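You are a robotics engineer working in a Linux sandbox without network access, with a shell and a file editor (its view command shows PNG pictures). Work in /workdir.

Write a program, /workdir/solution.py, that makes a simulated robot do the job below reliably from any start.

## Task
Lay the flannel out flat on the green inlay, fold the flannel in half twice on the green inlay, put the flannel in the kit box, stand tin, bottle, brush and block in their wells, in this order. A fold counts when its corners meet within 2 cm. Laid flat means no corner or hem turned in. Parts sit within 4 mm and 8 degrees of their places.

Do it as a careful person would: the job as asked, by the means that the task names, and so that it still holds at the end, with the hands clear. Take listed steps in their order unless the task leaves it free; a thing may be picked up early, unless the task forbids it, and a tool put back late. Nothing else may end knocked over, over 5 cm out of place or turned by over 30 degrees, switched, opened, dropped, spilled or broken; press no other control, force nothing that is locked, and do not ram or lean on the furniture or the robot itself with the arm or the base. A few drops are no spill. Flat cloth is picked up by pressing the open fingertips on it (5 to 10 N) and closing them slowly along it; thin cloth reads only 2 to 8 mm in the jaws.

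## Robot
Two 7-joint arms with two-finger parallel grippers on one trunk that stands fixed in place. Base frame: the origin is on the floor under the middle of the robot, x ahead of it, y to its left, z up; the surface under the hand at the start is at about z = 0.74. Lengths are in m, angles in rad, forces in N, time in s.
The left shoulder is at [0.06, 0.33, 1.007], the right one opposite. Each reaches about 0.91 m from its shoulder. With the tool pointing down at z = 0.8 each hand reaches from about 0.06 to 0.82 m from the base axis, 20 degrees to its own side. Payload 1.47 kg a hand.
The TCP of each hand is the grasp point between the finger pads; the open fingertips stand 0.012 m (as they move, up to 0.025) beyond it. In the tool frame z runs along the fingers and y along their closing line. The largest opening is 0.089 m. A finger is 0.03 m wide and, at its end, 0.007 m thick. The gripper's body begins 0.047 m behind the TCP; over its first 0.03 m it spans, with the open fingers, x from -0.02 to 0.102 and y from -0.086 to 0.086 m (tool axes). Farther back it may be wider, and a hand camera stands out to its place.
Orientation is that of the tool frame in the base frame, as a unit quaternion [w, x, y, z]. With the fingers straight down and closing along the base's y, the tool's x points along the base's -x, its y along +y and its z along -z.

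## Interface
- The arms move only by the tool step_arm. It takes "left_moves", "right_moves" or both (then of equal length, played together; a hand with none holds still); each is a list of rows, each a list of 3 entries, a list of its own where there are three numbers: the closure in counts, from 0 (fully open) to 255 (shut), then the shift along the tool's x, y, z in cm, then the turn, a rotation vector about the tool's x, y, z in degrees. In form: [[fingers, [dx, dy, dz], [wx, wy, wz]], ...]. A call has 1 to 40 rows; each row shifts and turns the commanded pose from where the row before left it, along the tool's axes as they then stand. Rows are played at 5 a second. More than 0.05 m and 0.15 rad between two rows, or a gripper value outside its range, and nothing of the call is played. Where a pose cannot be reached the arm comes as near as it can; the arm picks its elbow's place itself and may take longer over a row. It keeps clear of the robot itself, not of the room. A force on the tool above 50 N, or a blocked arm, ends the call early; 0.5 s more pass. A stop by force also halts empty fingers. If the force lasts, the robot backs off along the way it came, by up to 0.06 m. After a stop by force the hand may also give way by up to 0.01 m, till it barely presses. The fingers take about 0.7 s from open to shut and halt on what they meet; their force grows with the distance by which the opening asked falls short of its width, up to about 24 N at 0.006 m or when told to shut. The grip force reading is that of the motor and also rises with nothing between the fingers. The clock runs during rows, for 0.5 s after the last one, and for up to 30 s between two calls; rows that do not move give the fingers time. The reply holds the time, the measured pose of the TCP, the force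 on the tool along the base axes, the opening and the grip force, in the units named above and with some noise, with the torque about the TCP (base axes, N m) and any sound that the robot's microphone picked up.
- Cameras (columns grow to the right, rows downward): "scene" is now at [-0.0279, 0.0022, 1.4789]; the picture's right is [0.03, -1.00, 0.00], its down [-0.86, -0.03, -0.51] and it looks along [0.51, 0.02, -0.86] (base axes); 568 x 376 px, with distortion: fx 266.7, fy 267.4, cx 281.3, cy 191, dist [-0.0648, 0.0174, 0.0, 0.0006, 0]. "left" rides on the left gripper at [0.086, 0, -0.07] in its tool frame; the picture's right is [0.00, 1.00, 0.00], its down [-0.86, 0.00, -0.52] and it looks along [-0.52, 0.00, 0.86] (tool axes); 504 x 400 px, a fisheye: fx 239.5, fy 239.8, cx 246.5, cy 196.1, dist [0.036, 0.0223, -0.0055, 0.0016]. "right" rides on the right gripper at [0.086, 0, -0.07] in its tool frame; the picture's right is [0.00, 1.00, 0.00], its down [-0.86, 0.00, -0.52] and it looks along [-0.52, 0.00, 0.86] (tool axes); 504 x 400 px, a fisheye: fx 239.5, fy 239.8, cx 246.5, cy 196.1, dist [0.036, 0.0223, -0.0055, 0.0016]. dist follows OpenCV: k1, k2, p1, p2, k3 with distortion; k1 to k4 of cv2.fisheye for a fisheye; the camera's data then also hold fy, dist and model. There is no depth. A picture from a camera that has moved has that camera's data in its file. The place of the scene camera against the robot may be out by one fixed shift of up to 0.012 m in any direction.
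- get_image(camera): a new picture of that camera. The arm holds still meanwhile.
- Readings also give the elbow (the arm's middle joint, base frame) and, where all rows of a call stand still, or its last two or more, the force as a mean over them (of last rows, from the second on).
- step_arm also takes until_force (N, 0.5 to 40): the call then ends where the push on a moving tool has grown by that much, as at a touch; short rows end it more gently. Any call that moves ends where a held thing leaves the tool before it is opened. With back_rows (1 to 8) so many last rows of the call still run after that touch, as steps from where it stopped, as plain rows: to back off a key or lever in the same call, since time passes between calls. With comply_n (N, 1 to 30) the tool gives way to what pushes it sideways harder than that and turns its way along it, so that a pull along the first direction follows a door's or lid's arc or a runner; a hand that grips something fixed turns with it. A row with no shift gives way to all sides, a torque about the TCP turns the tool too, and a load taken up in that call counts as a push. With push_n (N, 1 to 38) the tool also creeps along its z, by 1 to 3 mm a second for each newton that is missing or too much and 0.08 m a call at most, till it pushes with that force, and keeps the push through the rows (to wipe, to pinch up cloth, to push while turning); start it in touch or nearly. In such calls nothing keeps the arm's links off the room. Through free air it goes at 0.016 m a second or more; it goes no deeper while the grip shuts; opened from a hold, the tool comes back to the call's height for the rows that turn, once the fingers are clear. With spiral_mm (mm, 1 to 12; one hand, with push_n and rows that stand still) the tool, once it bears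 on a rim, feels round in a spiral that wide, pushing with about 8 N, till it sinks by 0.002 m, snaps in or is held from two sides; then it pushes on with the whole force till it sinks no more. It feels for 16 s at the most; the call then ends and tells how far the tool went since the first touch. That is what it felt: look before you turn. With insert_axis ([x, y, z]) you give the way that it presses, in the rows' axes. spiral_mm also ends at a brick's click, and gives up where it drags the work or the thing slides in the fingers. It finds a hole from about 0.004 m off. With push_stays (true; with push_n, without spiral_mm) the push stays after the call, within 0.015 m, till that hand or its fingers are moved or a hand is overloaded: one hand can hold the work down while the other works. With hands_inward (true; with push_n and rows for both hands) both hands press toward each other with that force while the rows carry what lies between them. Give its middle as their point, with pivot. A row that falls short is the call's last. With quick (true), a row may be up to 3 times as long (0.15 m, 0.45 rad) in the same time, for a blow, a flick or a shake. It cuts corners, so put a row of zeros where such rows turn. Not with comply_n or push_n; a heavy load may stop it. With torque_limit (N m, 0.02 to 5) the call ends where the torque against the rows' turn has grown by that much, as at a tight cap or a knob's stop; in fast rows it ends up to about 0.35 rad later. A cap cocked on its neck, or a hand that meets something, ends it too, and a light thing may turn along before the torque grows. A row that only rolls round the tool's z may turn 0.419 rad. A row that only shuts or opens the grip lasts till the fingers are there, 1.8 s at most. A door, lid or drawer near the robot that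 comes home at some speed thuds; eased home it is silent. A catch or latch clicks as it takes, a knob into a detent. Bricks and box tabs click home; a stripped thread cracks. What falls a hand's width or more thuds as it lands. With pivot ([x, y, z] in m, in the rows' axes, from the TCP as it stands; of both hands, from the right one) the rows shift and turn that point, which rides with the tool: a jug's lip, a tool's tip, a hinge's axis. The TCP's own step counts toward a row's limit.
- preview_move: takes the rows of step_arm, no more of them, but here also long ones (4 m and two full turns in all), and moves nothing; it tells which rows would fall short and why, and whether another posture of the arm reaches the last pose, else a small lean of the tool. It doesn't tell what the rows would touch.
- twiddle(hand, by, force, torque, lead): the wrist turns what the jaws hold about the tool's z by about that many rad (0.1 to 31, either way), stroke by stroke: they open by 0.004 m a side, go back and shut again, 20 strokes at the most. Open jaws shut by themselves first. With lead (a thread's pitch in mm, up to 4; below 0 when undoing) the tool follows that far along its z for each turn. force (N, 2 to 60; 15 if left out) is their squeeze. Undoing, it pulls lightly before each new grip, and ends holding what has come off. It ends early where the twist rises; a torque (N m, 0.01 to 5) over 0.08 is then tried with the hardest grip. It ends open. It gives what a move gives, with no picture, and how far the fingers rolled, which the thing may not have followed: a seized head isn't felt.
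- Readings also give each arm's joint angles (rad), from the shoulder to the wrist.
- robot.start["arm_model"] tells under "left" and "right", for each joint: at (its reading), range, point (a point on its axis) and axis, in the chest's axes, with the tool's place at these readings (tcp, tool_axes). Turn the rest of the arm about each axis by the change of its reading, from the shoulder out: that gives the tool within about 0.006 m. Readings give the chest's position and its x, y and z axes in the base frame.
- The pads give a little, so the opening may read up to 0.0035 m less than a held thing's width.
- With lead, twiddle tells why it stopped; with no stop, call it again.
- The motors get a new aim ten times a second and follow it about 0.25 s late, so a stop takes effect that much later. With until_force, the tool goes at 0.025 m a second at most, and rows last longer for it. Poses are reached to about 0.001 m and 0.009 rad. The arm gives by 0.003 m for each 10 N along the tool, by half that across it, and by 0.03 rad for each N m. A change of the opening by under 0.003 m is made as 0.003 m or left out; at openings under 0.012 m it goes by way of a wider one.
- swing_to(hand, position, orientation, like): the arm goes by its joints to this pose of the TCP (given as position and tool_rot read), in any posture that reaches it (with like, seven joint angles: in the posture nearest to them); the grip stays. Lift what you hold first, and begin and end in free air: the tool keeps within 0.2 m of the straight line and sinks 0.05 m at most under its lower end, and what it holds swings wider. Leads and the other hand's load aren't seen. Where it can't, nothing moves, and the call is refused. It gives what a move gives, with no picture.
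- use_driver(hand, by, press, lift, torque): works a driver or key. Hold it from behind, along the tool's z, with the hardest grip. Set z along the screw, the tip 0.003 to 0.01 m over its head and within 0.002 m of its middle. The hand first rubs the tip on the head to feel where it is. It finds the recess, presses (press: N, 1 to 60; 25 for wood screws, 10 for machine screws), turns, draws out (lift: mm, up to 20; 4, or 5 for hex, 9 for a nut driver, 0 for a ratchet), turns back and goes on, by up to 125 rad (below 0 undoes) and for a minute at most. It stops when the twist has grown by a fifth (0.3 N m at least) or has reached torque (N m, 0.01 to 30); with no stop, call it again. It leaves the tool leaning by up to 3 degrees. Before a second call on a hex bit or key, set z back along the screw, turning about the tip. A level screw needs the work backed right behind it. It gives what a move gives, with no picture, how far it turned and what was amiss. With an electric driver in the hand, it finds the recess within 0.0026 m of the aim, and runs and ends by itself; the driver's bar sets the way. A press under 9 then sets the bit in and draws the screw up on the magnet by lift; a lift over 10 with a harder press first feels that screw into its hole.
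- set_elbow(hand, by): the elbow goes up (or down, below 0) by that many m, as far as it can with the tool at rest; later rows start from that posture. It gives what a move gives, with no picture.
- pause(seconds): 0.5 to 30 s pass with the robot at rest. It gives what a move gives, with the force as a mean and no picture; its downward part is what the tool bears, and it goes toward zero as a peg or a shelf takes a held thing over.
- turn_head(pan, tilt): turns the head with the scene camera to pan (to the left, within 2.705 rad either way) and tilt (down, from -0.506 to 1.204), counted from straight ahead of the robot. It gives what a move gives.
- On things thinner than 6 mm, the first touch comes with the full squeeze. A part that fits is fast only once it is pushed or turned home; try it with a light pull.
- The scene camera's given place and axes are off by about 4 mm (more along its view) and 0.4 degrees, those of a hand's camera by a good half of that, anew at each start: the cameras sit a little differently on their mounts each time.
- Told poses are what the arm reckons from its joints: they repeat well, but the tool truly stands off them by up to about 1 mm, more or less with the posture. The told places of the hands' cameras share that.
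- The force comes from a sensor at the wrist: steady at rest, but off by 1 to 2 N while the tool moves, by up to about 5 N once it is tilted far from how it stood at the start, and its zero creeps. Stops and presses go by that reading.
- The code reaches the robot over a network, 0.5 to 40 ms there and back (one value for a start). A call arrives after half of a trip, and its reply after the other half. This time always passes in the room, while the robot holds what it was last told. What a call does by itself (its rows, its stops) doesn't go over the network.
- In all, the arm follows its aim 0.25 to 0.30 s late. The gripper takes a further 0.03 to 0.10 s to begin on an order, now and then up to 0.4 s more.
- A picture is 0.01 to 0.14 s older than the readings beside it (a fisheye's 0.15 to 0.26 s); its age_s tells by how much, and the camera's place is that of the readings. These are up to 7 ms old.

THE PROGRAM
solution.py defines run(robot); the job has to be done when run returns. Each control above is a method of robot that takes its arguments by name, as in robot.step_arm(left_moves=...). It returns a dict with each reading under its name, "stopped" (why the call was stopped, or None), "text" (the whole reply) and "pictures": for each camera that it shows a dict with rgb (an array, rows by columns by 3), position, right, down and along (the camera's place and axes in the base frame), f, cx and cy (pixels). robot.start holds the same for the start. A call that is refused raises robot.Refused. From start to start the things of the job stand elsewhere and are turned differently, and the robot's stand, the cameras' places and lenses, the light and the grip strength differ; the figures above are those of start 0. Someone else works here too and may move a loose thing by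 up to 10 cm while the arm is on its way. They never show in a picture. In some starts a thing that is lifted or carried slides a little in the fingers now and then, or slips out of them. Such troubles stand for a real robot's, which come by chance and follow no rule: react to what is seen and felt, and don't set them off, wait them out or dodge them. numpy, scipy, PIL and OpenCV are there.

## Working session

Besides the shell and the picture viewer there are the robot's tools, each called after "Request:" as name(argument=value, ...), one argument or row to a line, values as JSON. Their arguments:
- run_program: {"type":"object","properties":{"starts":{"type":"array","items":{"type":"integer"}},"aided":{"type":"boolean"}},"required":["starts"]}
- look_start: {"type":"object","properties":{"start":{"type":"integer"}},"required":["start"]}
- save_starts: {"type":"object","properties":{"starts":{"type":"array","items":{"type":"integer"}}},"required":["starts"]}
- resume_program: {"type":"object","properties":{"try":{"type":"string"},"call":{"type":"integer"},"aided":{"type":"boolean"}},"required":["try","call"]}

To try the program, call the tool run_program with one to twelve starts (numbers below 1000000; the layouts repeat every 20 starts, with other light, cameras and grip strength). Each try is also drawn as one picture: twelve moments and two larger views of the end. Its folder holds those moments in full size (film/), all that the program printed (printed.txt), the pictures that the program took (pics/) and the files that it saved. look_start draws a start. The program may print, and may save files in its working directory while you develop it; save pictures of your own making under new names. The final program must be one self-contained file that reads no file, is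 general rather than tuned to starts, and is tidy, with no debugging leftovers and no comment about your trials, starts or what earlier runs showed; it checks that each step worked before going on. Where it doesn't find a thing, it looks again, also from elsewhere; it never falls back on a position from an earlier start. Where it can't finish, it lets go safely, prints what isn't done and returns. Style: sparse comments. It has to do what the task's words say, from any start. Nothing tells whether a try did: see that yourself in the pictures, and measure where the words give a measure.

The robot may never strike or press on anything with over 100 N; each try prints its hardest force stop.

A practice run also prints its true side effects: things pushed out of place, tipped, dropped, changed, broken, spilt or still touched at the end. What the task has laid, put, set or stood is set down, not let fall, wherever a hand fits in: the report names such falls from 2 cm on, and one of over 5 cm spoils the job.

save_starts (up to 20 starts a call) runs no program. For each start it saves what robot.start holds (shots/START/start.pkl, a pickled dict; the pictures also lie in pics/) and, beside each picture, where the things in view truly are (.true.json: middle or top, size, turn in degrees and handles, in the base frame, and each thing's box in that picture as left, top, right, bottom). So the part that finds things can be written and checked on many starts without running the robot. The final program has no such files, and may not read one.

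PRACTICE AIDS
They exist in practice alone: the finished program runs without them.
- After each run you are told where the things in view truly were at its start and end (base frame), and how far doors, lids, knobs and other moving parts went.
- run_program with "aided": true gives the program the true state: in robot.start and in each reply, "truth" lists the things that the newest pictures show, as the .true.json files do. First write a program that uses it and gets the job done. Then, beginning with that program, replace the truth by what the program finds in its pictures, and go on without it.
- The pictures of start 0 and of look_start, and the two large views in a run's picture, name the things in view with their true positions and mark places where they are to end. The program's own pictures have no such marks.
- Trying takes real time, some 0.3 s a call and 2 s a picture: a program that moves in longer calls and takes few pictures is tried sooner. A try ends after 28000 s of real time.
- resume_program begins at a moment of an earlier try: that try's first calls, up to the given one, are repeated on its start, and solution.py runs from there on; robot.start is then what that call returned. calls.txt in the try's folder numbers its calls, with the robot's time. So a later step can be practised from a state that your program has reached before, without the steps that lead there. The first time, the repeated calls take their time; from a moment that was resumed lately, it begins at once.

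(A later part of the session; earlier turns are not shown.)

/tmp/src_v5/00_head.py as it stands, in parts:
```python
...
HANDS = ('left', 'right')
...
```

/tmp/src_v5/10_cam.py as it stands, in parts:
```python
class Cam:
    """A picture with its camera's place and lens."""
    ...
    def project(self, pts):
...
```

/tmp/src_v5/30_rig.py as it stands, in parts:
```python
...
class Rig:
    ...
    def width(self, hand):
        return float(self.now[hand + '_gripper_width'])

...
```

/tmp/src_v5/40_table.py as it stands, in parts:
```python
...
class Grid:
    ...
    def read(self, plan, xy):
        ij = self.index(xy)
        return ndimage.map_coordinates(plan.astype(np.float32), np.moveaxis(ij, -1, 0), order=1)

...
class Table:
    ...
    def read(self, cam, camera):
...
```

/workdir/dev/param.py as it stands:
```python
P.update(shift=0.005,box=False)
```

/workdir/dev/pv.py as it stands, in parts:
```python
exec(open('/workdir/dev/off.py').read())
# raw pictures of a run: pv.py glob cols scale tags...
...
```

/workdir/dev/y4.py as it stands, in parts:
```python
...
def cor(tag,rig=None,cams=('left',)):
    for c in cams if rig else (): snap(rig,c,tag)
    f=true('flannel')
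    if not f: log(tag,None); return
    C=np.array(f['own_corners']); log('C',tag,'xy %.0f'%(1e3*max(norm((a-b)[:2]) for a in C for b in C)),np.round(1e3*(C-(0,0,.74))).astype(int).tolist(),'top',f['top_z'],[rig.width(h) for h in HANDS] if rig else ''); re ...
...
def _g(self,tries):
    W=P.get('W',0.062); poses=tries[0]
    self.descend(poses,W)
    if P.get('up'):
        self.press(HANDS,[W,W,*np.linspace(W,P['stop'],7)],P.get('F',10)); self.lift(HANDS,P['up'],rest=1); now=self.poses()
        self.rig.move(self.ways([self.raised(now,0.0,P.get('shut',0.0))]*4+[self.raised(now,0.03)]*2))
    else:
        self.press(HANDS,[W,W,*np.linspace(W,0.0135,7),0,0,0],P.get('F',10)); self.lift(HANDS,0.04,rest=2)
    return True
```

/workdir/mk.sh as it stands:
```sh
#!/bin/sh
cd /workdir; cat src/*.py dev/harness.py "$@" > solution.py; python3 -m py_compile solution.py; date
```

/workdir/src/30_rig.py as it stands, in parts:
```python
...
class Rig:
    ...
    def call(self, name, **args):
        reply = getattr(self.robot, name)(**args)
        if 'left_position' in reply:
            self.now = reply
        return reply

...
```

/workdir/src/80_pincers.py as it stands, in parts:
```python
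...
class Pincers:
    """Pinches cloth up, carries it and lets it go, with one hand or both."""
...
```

View /tmp/a.png

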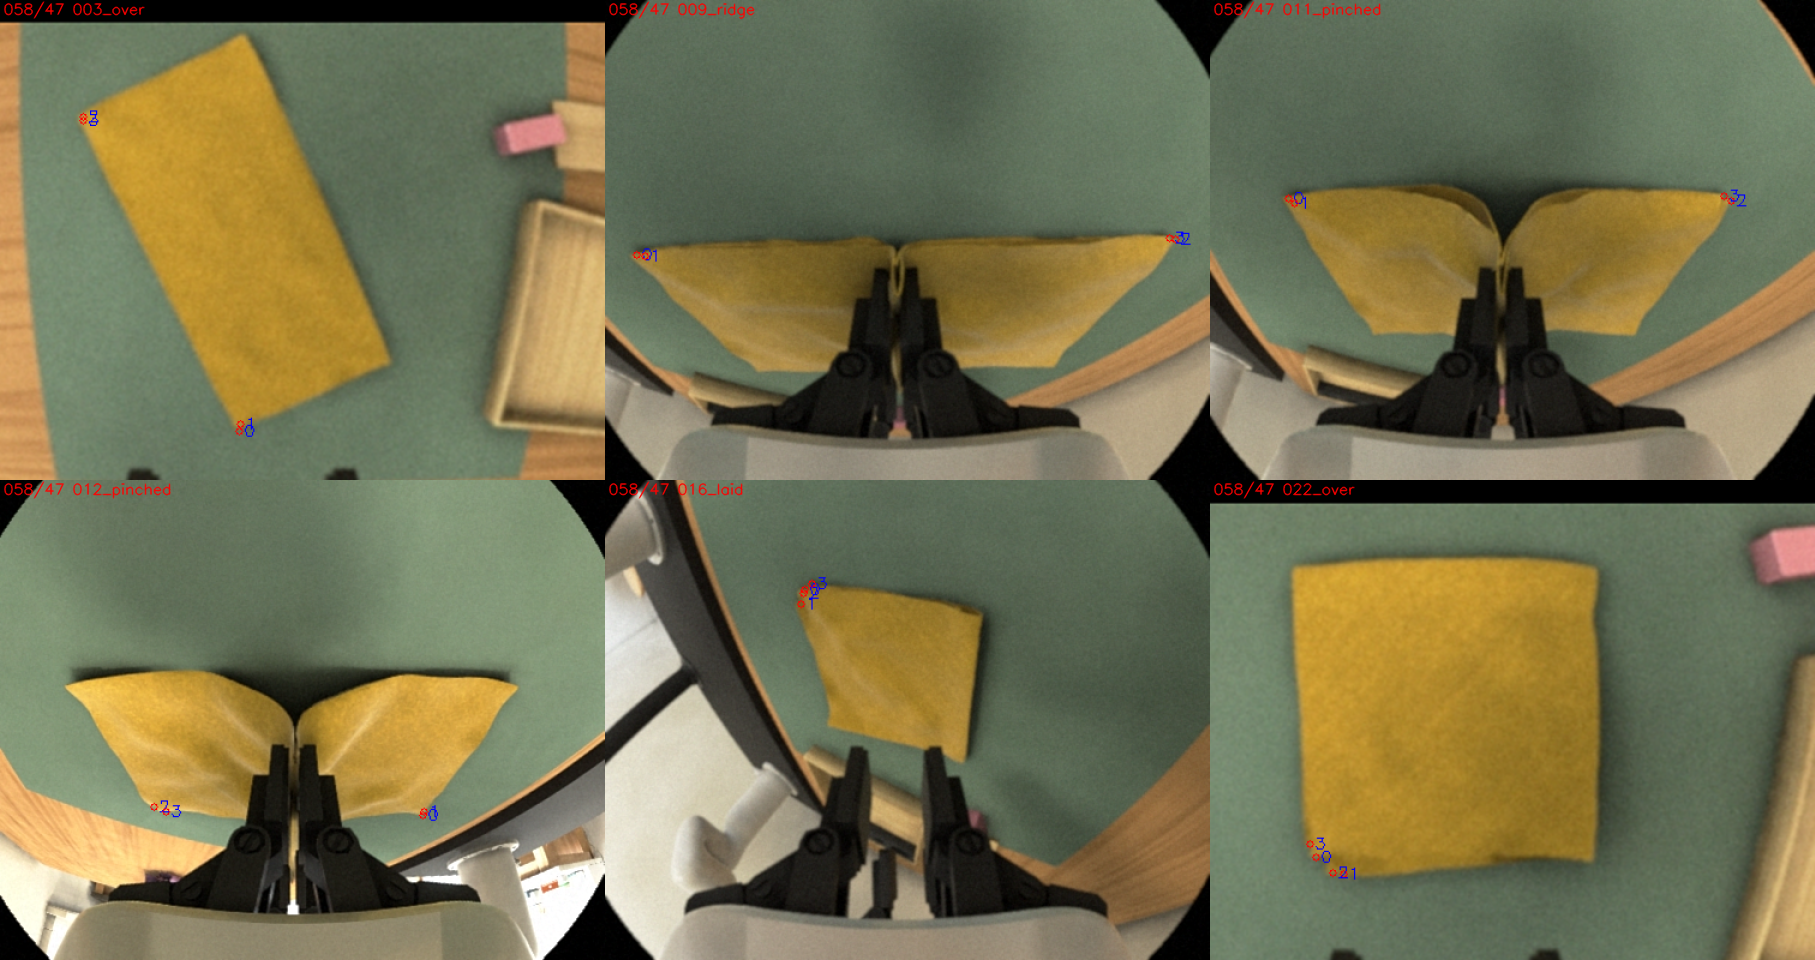

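```bash
cd /workdir && cat > /tmp/t.py <<'EOF'
exec(open('/workdir/dev/off.py').read())
def L(p): return pickle.load(open(glob.glob(p)[0],'rb'))
ims=[]
for p,box in (('runs/058_start47/p016*',(170,190,330,400)),('runs/057_start47/p032*',(170,190,330,400)),('runs/057_start47/p029*',(170,190,330,400))):
    d=L(p); c=Cam(d['pic']); im=cv2.resize(np.uint8(255*(c.rgb[box[1]:box[3],box[0]:box[2],::-1]/255)**0.5),None,fx=4,fy=4,interpolation=cv2.INTER_CUBIC)
    P=np.array(d['last']['left_position']); w,x,y,z=d['last']['left_tool_rot']; R=Rotation.from_quat([x,y,z,w]).as_matrix(); o=d['last']['left_gripper_width']
    for h in range(0,80,10):
        u=(c.project(P+R@(0.015,o/2,0.025-h/1e3))-box[:2])*4; cv2.circle(im,tuple(int(v) for v in u),2,(0,0,255),-1); cv2.putText(im,str(h),(int(u[0])+60,int(u[1])),0,0.5,(0,0,255))
    ims.append(im)
cv2.imwrite('/tmp/a.png',np.hstack(ims))
EOF
python /tmp/t.py
```

```text
(no output)
```

View /tmp/a.png

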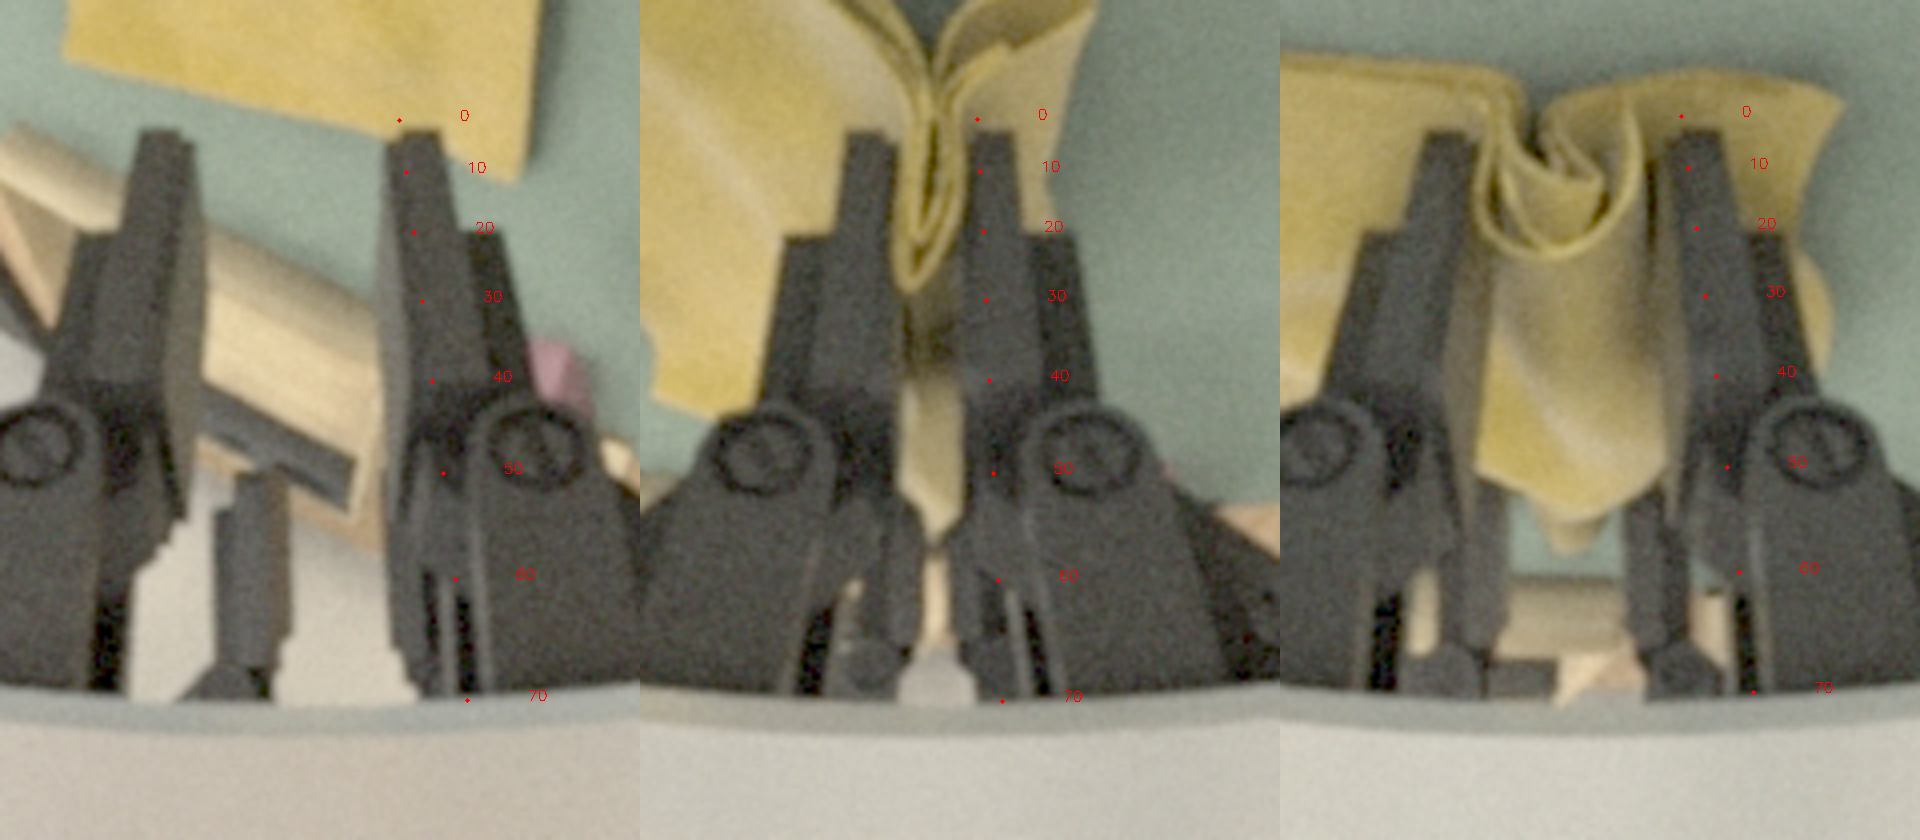

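```bash
cd /workdir && python - <<'EOF'
s=open('dev/y4.py').read()
s=s.replace("*np.linspace(W,0.0135,7),0,0,0]","*np.linspace(W,0.0135,7),*[P.get('shut',0.0)]*3]")
s+='''Pincers.holding=lambda s,hands=HANDS:all(s.rig.opening[h]<0.01 and s.rig.width(h)>0.0007 for h in hands)
_go=Pincers.go
def go(self,*a,**k):
    r=_go(self,*a,**k)
    if k.get('rest'): cor('hang',self.rig)
    return r
Pincers.go=go
'''
open('dev/y4.py','w').write(s)
EOF
echo "P.update(shift=0.0,box=False,shut=0.0068)" > dev/param.py; ./mk.sh dev/h2.py dev/h3.py dev/y4.py
```

```text
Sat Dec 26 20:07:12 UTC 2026
```

Request:
resume_program(
  try="048_start47",
  call=103,
  aided=true,
)

```text
start 47: the program ran to its end; ended at 223 s after 23 calls; force stops 0; side effects: none; picture: runs/059_start47/film.png
truly, at the start (base frame, m): flannel middle [0.433, 0.14, 0.756], its own corners [[0.543, 0.164, 0.741], [0.435, 0.138, 0.741], [0.283, 0.102, 0.741], [0.439, 0.207, 0.741]], 25% lying open; green inlay top [0.47, 0.15, 0.74], turned -90.0 degrees; kit box top [0.402, -0.146, 0.746], turned 175.0 degrees; kit box middle [0.4, -0.179, 0.755], turned 175.0 degrees; polish tin middle [0.594, -0.255, 0.763], turned -42.0 degrees; cleaner bottle middle [0.598, -0.379, 0.751], turned -172.0 degrees; round brush middle [0.594, -0.171, 0.773], turned -83.0 degrees; buffing block middle [0.576, -0.051, 0.752], turned 109.0 degrees; small goods board middle [0.598, -0.207, 0.743], turned -83.0 degrees
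truly, at the end (base frame, m): flannel middle [0.455, 0.171, 0.744], its own corners [[0.404, 0.265, 0.751], [0.404, 0.261, 0.747], [0.388, 0.255, 0.741], [0.41, 0.261, 0.741]], 26% lying open; green inlay top [0.47, 0.15, 0.74], turned -90.0 degrees; kit box top [0.402, -0.146, 0.746], turned 175.0 degrees; kit box middle [0.4, -0.179, 0.755], turned 175.0 degrees; polish tin middle [0.594, -0.255, 0.763], turned -42.0 degrees; cleaner bottle middle [0.598, -0.379, 0.751], turned -172.0 degrees; round brush middle [0.594, -0.171, 0.773], turned -83.0 degrees; buffing block middle [0.576, -0.051, 0.752], turned 109.0 degrees; small goods board middle [0.598, -0.207, 0.743], turned -83.0 degrees
VIEW 3 area 0.52 sides [314, 158, 319, 156] diag [355, 352] blunt 5 stray 3 | open 0.51 d [6, 313, 4, 314, 318, 309] 
C ridge xy 269 [[318, 219, 5], [324, 218, 4], [562, 333, 1], [557, 332, 3]] top 0.771 [0.012, 0.0067]
C pinched xy 252 [[327, 227, 6], [332, 226, 4], [557, 329, 1], [551, 327, 4]] top 0.803 [0.0111, 0.0063]
along [-38.0, -37.0, 29.0, 31.0]
C hang xy 30 [[236, 226, 40], [246, 232, 39], [266, 231, 19], [261, 238, 39]] top 0.926 [0.0115, 0.0063]
DRAPE 16 True
C laid xy 23 [[404, 264, 12], [404, 261, 7], [388, 255, 1], [410, 261, 1]] top 0.758 [0.0216, 0.0225]
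VIEW 23 area 0.26 sides [164, 156, 158, 156] diag [225, 223] blunt 7 stray 6 | open 0.26 d [6, 18, 23, 12, 21, 8] 
C fold2 xy 23 [[404, 265, 11], [404, 261, 7], [388, 255, 1], [410, 261, 1]] top 0.758 
FOLDED 2 True
```

```bash
cd /workdir; grep "^#" runs/059_start47/log.txt | cut -c1-200 | sed -n 7,20p; python dev/pv.py '059*' 3 1.2 ridge pinched hang laid over
```

```text
# 7 step_arm  t=197.5 (6)   l [0.4447, 0.2566, 0.766] F[-0.1, -0.3, -0.3] w0.0615/0.1 r [0.4917, 0.1544, 0.7664] F[-0.2, -0.8, -0.1] w0.0615/0.2
# 8 step_arm  t=201.9 (44)   l [0.4473, 0.2561, 0.768] F[-1.0, 0.1, 10.4] w0.012/12.0 r [0.4937, 0.1576, 0.7695] F[-1.9, -1.8, 11.0] w0.0067/0.7
# 9 get_image left t=None (3)  
# 10 step_arm  t=203.0 (12)   l [0.4454, 0.2562, 0.8033] F[0.0, -0.1, -0.3] w0.0111/10.8 r [0.4918, 0.155, 0.8018] F[-0.2, -0.8, -0.1] w0.0063/0.1
# 11 get_image left t=None (2)  
# 12 get_image right t=None (2)  
# 13 step_arm  t=206.8 (37)   l [0.2794, 0.2054, 0.9284] F[-0.2, 0.1, -0.4] w0.0115/11.4 r [0.2799, 0.0925, 0.9281] F[-0.4, -0.5, -0.3] w0.0063/0.0
# 14 get_image left t=None (2)  
# 15 step_arm  t=210.6 (36)   l [0.534, 0.2042, 0.7734] F[-0.1, 0.0, -0.1] w0.0107/9.8 r [0.5336, 0.0927, 0.7725] F[-0.5, -0.6, -0.5] w0.0063/0.0
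# 16 step_arm  t=213.1 (12)   l [0.5542, 0.2045, 0.8738] F[0.0, 0.1, 0.0] w0.0216/0.1 r [0.5539, 0.0919, 0.8716] F[-0.2, -1.1, -0.4] w0.0225/0.0
# 17 get_image left t=None (2)  
# 18 step_arm  t=215.4 (5)   l [0.5207, 0.2082, 0.8312] F[0.0, 0.1, -0.1] w0.0/16.9 r [0.5211, 0.0919, 0.8324] F[-0.3, -0.5, 0.1] w0.0/16.8
# 19 step_arm  t=217.7 (9)   l [0.5518, 0.2079, 0.7752] F[0.0, 0.1, 0.0] w0.0/16.6 r [0.5522, 0.0926, 0.7752] F[-0.5, -0.6, -0.4] w0.0/16.0
# 20 step_arm  t=218.8 (5)   l [0.552, 0.2085, 0.8455] F[-0.2, 0.0, -0.1] w0.0/17.7 r [0.5522, 0.092, 0.8459] F[-0.5, -0.4, -0.1] w0.0/16.5
```

View /tmp/a.png

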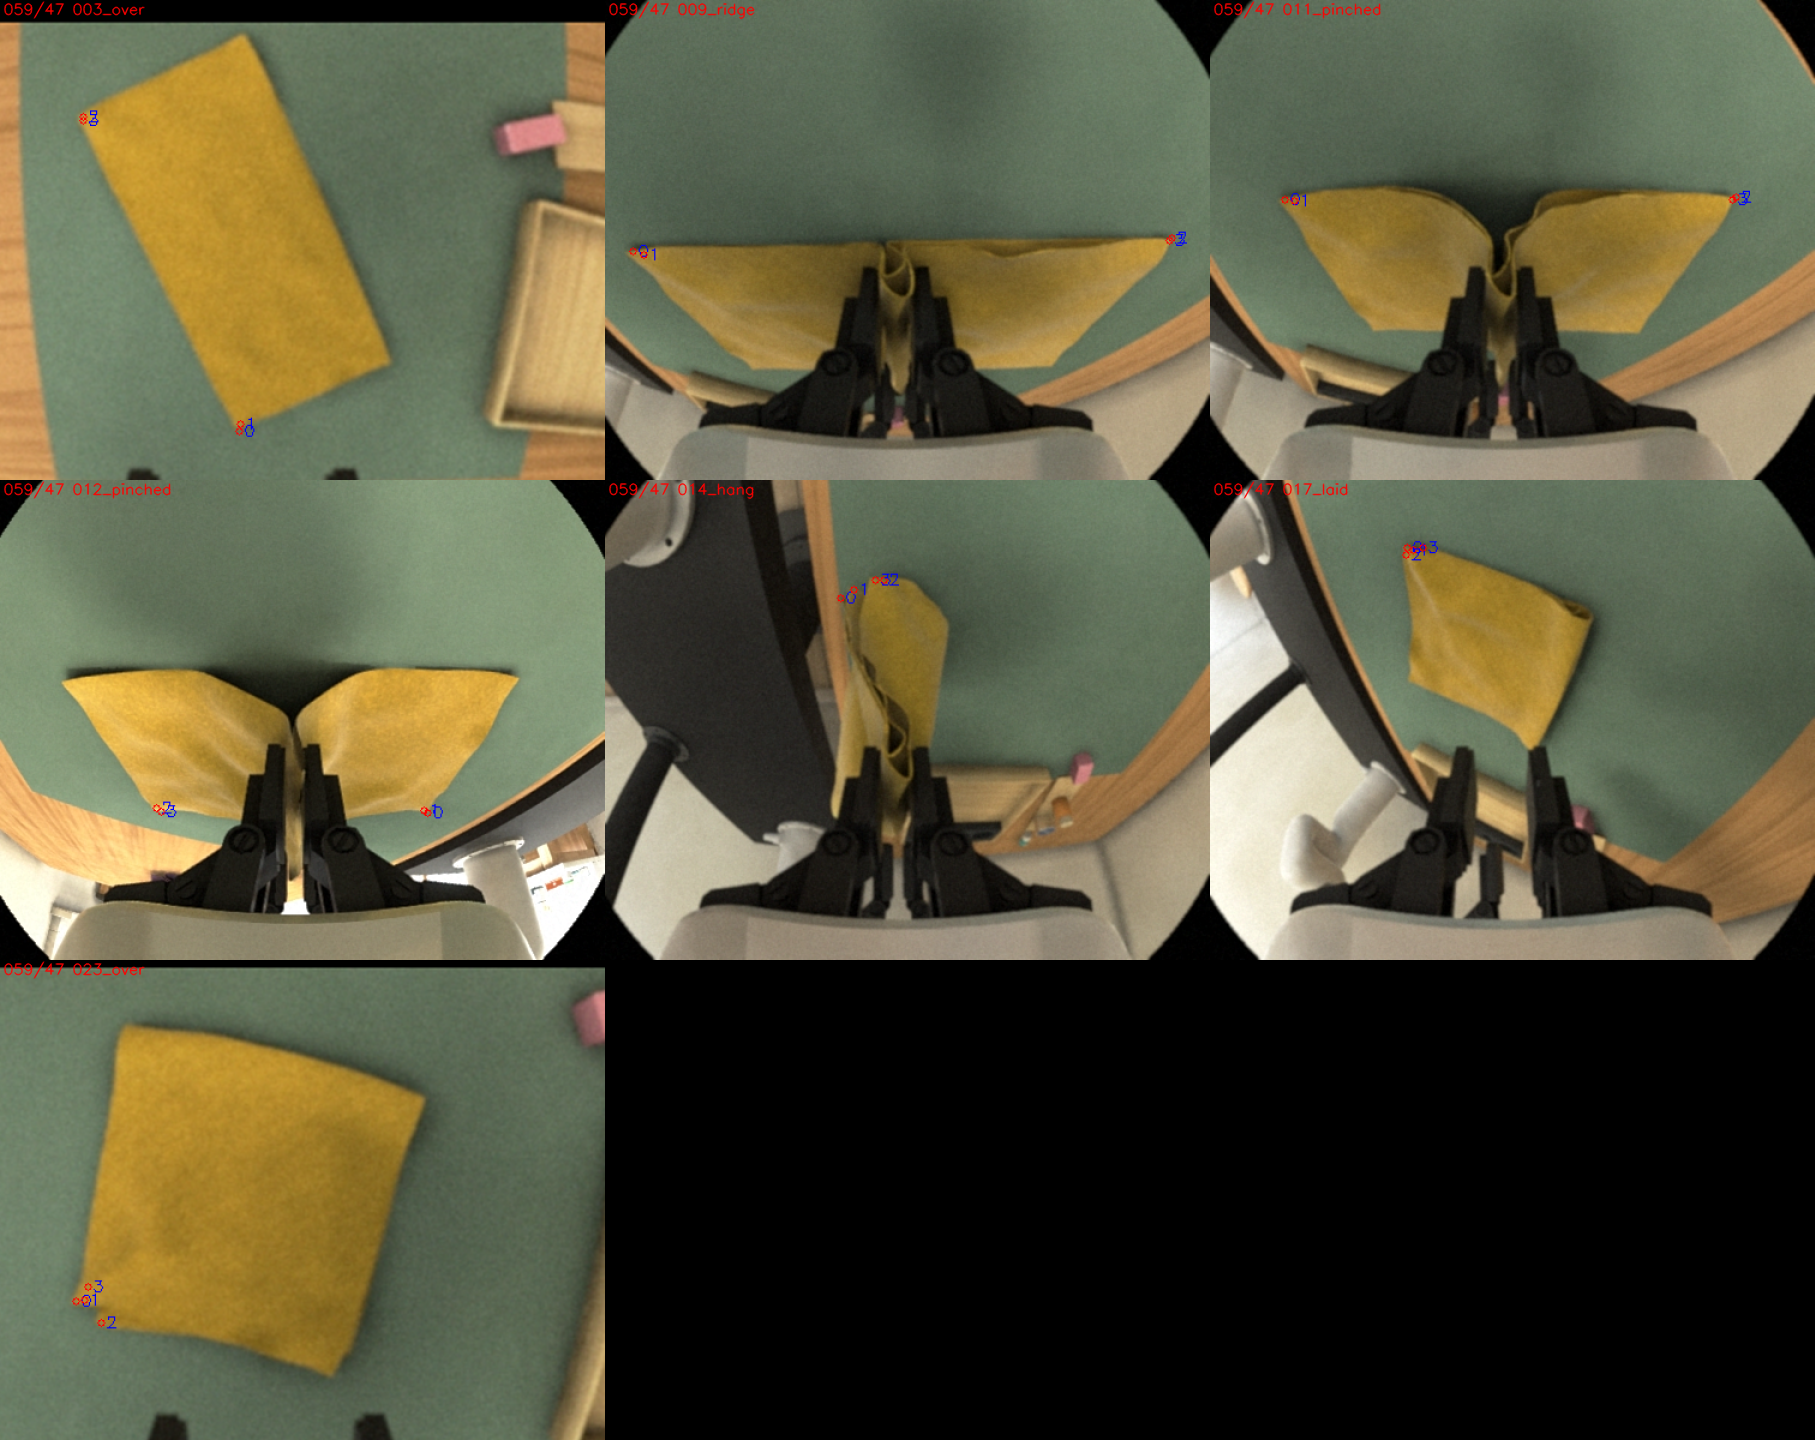

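```bash
cd /workdir; wc -l src/*; cat src/00_head.py src/80_pincers.py
```

```text
    78 src/00_head.py
    67 src/10_cam.py
    50 src/20_kin.py
   244 src/30_rig.py
   223 src/40_table.py
    99 src/50_cloth.py
   110 src/60_box.py
   196 src/70_things.py
   140 src/72_scene.py
   278 src/75_stow.py
   243 src/80_pincers.py
   602 src/85_flannel.py
    32 src/90_run.py
  2362 total
import itertools

import cv2
import numpy as np
from scipy import ndimage, optimize
from scipy.spatial.transform import Rotation

HANDS = ('left', 'right')
SIDES = {'left': 1, 'right': -1}
EYE = np.array([0.086, 0.0, -0.07])
UP = np.array([0.0, 0.0, 1.0])


class Trouble(Exception):
    """A step could not be done."""


class Unreachable(Trouble):
    """An arm can't take a pose."""


def unit(v):
    v = np.asarray(v, float)
    return v / (np.linalg.norm(v) + 1e-12)


def norm(v):
    return float(np.linalg.norm(v))


def wrap(deg, period=360.0):
    return (deg + period / 2) % period - period / 2


def bearing(v):
    return float(np.degrees(np.arctan2(v[1], v[0])))


def toward(deg):
    return np.array([np.cos(np.radians(deg)), np.sin(np.radians(deg))])


def across(v):
    return np.array([-v[1], v[0]], float)


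def at(xy, z):
    return np.array([xy[0], xy[1], z], float)


def ramp(x, zero, one):
    return np.clip((x - zero) / (one - zero), 0.0, 1.0)


def turn(rotvec):
    return cv2.Rodrigues(np.asarray(rotvec, float))[0]


def turn_of(R):
    return Rotation.from_matrix(R).as_rotvec()


def spin(deg):
    return turn(UP * np.radians(deg))


def aim(heading, lean=(0.0, 0.0)):
    """Tool axes with the camera side toward a heading and the fingers leaning off the plumb line (degrees)."""
    tilt = turn(np.radians([lean[1], -lean[0], 0.0]))
    return tilt @ spin(heading) @ np.diag([1.0, -1.0, -1.0])


def aim_of(R):
    z = R[:, 2]
    lean = unit(z[:2]) * np.degrees(np.arctan2(norm(z[:2]), -z[2]))
    return bearing(turn(np.radians([-lean[1], lean[0], 0.0])) @ R[:, 0]), lean


TIP = 0.025
PINCH, WIDE = 0.04, 0.062
ONE_LAYER, TWO_LAYERS = 0.0012, 0.0031
CLOSING = [PINCH, PINCH, PINCH, 0.031, 0.022, 0.0135, 0, 0]
OPENING = [0, 0, 0.014, 0.022, 0.03, 0.038, 0.046, 0.046]
LOOSENING = [0, 0, 0, *np.linspace(0.014, 0.08, 9), 0.08, 0.08]


def low_edge(R):
    """Where along their width leaning fingertips bear on the table."""
    return -0.015 * float(np.clip(12 * R[2, 0], -1, 1))


class Hold:
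    """Two pinches on the flannel, and how the hands stand to the line from the right one to the left one."""

    def __init__(self, poses, apart=0.0):
        self.apart = apart
        self.edge = {h: low_edge(R) for h, (_, R) in poses.items()}
        left, right = ((poses[h][0] + poses[h][1] @ (self.edge[h], 0, TIP))[:2] for h in HANDS)
        self.mid, self.angle, self.span = (left + right) / 2, bearing(left - right), norm(left - right)
        self.turn = {h: aim_of(R)[0] - self.angle for h, (_, R) in poses.items()}


class Pincers:
    """Pinches cloth up, carries it and lets it go, with one hand or both."""

    def __init__(self, scene):
        self.scene, self.table, self.rig = scene, scene.table, scene.rig

    def pose(self, hand, xy, z, heading, lean=(0.0, 0.0), edge=None):
        """The tool pose with the fingertips at a height over a place; near the table both are equally high."""
        def place(R):
            x = low_edge(R) if edge is None else edge
            return at(xy, self.table.z + z + 0.015 * abs(R[2, 0]) + x * R[2, 0]) - R @ (x, 0, TIP)

        if z < 0.02:
            try:
                return self.rig.reach(hand, place, heading, lean, toward(heading))
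            except Unreachable:
                pass
        p, R = self.rig.reach(hand, place, heading, lean)
        if z < 0.005 and abs(R[2, 1]) > 0.11:
            raise Unreachable
        return p, R

    def pair(self, hold, mid, z, angle, roll=0.0, sway=0.0):
        """Both hands' poses in a hold, their wrists leaning ahead by roll and to the left by sway."""
        e = toward(angle)
        return {h: self.pose(h, mid + SIDES[h] * e * hold.span / 2, z, angle + hold.turn[h],
                             roll * across(e) - (SIDES[h] * hold.apart + sway) * e, hold.edge[h]) for h in HANDS}

    def glide(self, hold, start, end, sway=0.0):
        """Stages between two stations (middle, height, angle, roll) of a hold."""
        steps = end[0] - start[0], end[1] - start[1], wrap(end[2] - start[2]), end[3] - start[3]
        n = int(max(norm(steps[0]) / 0.1, abs(steps[1]) / 0.12, abs(steps[2]) / 11)) + 1
        return [self.pair(hold, *(old + u * step for old, step in zip(start, steps)), sway) for u in np.arange(1, n + 1) / n]

    def hoist(self, hold, path):
        """Stages that lift the cloth and take it to the first station of a path."""
        up = (hold.mid, 0.17, hold.angle, 0.0)
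        return [self.pair(hold, hold.mid, 0.09, hold.angle), self.pair(hold, *up), *self.glide(hold, up, path[0])]

    def along(self, hold, path):
        return [self.pair(hold, *station) for station in path]

    def choose(self, paths, pinches=(None,), apart=0.0, widest=None):
        """The first path that the hands can follow from one of some pinches (None: the present one), and its number."""
        margins = [0.006] if any(pinches) else [0.002, -0.006]
        for margin, path, (k, pinch) in itertools.product(margins, paths, enumerate(pinches)):
            hold = Hold(pinch or self.poses(), apart)
            try:
                stages = self.hoist(hold, path) + self.along(hold, path)
                if widest:
                    hold.span = widest
                    stages[-len(path):] = self.along(hold, path)
            except Unreachable:
                continue
            if self.feasible(stages, pinch, margin):
                return path, k
        return None, None

    def poses(self):
        return {h: (self.rig.place(h), self.rig.axes(h)) for h in HANDS}

    def raised(self, poses, height, opening=None):
        return {h: (p + UP * height, R, opening) for h, (p, R) in poses.items()}

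    def ways(self, stages):
        return {h: [stage[h] for stage in stages] for h in stages[0]}

    def clearance(self, hand, q, opening):
        points, radii = self.rig.balls(hand, q, opening)
        return np.min(self.scene.distance(points[2:]) - radii[2:])

    def feasible(self, stages, start=None, margin=0.006):
        """Whether the arms can go through the stages, from where they are or from some poses."""
        if start and not self.fits(start):
            return False
        q = {h: self.rig.joints(h) for h in HANDS}
        q.update({h: self.rig.posture(h, *pose) for h, pose in (start or {}).items()})
        if any(joints is None for joints in q.values()):
            return False
        state = start and {h: (*pose, PINCH) for h, pose in {**self.poses(), **start}.items()}
        poses = self.rig.route(self.ways(stages), start=state)
        return self.rig.rehearse(poses, q, self.clearance)[0] > margin

    def holding(self, hands=HANDS):
        return all(self.rig.opening[h] == 0 and self.rig.width(h) > 0.0007 for h in hands)

    def go(self, stages, step=0.035, **options):
        """Carry the cloth through the stages; tells whether it is still held at their end."""
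        if not self.feasible(stages, margin=-0.009):
            return False
        stopped = self.rig.move(self.ways(stages), step, 0.1, **options)
        return not stopped and self.rig.arrived(self.ways(stages)) and self.holding(stages[0])

    def hover(self, poses, opening=PINCH):
        ways = self.ways([self.raised(poses, 0.09, opening)])
        if self.rig.fly(ways, drift=0.3):
            return True
        if len(poses) == 2:
            self.table.park()
            return all(self.rig.fly({h: ways[h]}, drift=0.3) for h in ('right', 'left'))
        return False

    def fits(self, poses):
        """Whether the open fingers stand clear of the box and the things."""
        fingers = finger_balls(PINCH)
        return all(np.min(self.scene.distance(p + fingers[:, :3] @ R.T) - fingers[:, 3]) > 0.012 for p, R in poses.values())

    def press(self, hands, openings, force, staying=None):
        """Keep the fingertips on the table with a force while the jaws move.

        A hand with a direction in staying goes that way by as much as each of its fingers closes.
        """
        moves = {}
        for hand in hands:
            way = self.rig.axes(hand).T @ at((staying or {}).get(hand, (0, 0)), 0) * 100
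            widths = np.maximum(np.r_[self.rig.opening[hand], openings], 0.003)
            shifts = [way * (old - new) / 2 + 100 * UP * (fingertip(old) - fingertip(new)) for old, new in zip(widths, widths[1:])]
            moves[hand + '_moves'] = [[counts(w), shift.tolist(), [0, 0, 0]] for w, shift in zip(openings, shifts)]
            self.rig.opening[hand] = openings[-1]
        self.rig.call('step_arm', push_n=force, **moves)

    def wipe(self, hand, out):
        """Press and open the jaws, so that one finger stays while the other one slides outward."""
        side = np.sign(self.rig.axes(hand)[:2, 1] @ out)
        widths = np.r_[0.014, 0.014, np.linspace(0.014, 0.08, 9), 0.08]
        rows = [[counts(new), [0, 50 * side * (new - old), 100 * (fingertip(old) - fingertip(new))], [0, 0, 0]]
                for old, new in zip(widths, widths[1:])]
        self.rig.opening[hand] = widths[-1]
        self.rig.call('step_arm', push_n=6, **{hand + '_moves': rows})
        self.lift([hand], 0.09)

    def lift(self, hands, height, **options):
        self.rig.move({h: [(self.rig.place(h) + UP * height, None)] for h in hands}, **options)

    def rise(self, hands, aside=None):
        """Lift the hands off cloth that they pressed, and open them wide if it clings."""
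        rig = self.rig
        ways = {h: [(rig.place(h) + at((aside or {}).get(h, (0, 0)), 0.02), None)] for h in hands}
        if aside and rig.move(ways, 0.012, until_force=9):
            rig.grip({h: 0.06 for h in hands}, rest=3)
        self.lift(hands, 0.08)

    def descend(self, poses, opening):
        self.rig.move(self.ways([self.raised(poses, 0.03, opening), self.raised(poses, fingertip(opening) - TIP)]), 0.03)

    def gather(self, tries):
        """Push all layers up into a tall ridge, and shut the jaws on it once they are off the table."""
        for poses in tries:
            self.descend(poses, WIDE)
            self.press(HANDS, [WIDE, WIDE, *np.linspace(WIDE, 0.024, 6)], 10)
            self.lift(HANDS, 0.008, rest=1)
            now = self.poses()
            self.rig.move(self.ways([self.raised(now, 0.0, 0.0)] * 4 + [self.raised(now, 0.03)] * 2))
            if min(map(self.rig.width, HANDS)) > 0.0022:
                return True
            self.unpinch(HANDS, widths=LOOSENING)
        return False

    def pinch(self, tries, force, taken=None, staying=None):
        """Pinch at one set of poses after the other, until each hand holds cloth and passes the test taken."""
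        todo = list(tries[0])
        for poses in tries:
            poses = {h: poses[h] for h in todo}
            self.descend(poses, PINCH)
            self.press(todo, CLOSING, force, staying)
            self.lift(todo, 0.04, rest=3)
            todo = [h for h in todo if self.rig.width(h) < ONE_LAYER or (taken and not taken(h))]
            if not todo:
                return True
            self.unpinch([h for h in todo if self.holding([h])], staying)
        return False

    def unpinch(self, hands, staying=None, widths=OPENING):
        """Put a pinch back and smooth it out."""
        if hands:
            self.lift(hands, self.table.z + TIP + 0.006 - min(self.rig.place(h)[2] for h in hands), step=0.012)
            self.press(hands, widths, 6, staying)
            self.lift(hands, 0.03)

    def release(self, hands=HANDS, onward=(0.0, 0.0)):
        """Open a little and lift the hands away."""
        self.rig.move({h: [(None, None, 0.022), (None, None), (self.rig.place(h) + at(onward, 0.03), None),
                           (self.rig.place(h) + at(onward, 0.1), None)] for h in hands})

    def abandon(self, home):
        """Bring whatever is still held back over the inlay, lower it and let go."""
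        rig, z = self.rig, self.table.z
        hands = [h for h in HANDS if self.holding([h])]
        for hand in HANDS:
            if hand not in hands and rig.place(hand)[2] < z + 0.1:
                self.release([hand])
        if not hands:
            return

        def middle():
            return np.mean([rig.place(h) for h in hands], 0)

        def is_down():
            return middle()[2] < z + 0.12 and self.table.on_inlay(middle())

        try:
            if len(hands) == 2:
                hold = Hold(self.poses(), 15.0 * (norm(rig.place('left') - rig.place('right')) < 0.2))
                high = (hold.mid, 0.3, hold.angle, 0)
                path = [(home + (x, -0.03), height, 90, 0) for x, height in ((-0.14, 0.3), (-0.14, 0.16), (0.0, 0.09), (0.1, 0.015))]
                self.go([self.pair(hold, hold.mid, 0.02, hold.angle)] if is_down() else [
                    self.pair(hold, *high), *self.glide(hold, high, path[0]), *self.along(hold, path)])
            else:
                hand, p = hands[0], middle()
                self.table.park(*set(HANDS) - {hand})
                heading, side = aim_of(rig.axes(hand))[0], np.array([0, SIDES[hand]])
                spots = [(p, 0.02)] if is_down() else [(p, 0.42), (home - 0.1 * side, 0.42), (home + 0.1 * side, 0.03)]
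                self.go([{hand: self.pose(hand, xy[:2], height, heading)} for xy, height in spots])
        except Unreachable:
            pass
        if not is_down():
            shifts = [at(xy, z + height) - middle() for xy, height in ((middle(), 0.33), (home, 0.33), (home + (0.05, 0), 0.06))]
            rig.move({h: [(rig.place(h) + shift, None) for shift in shifts] for h in hands}, 0.03)
        self.release(hands)
```

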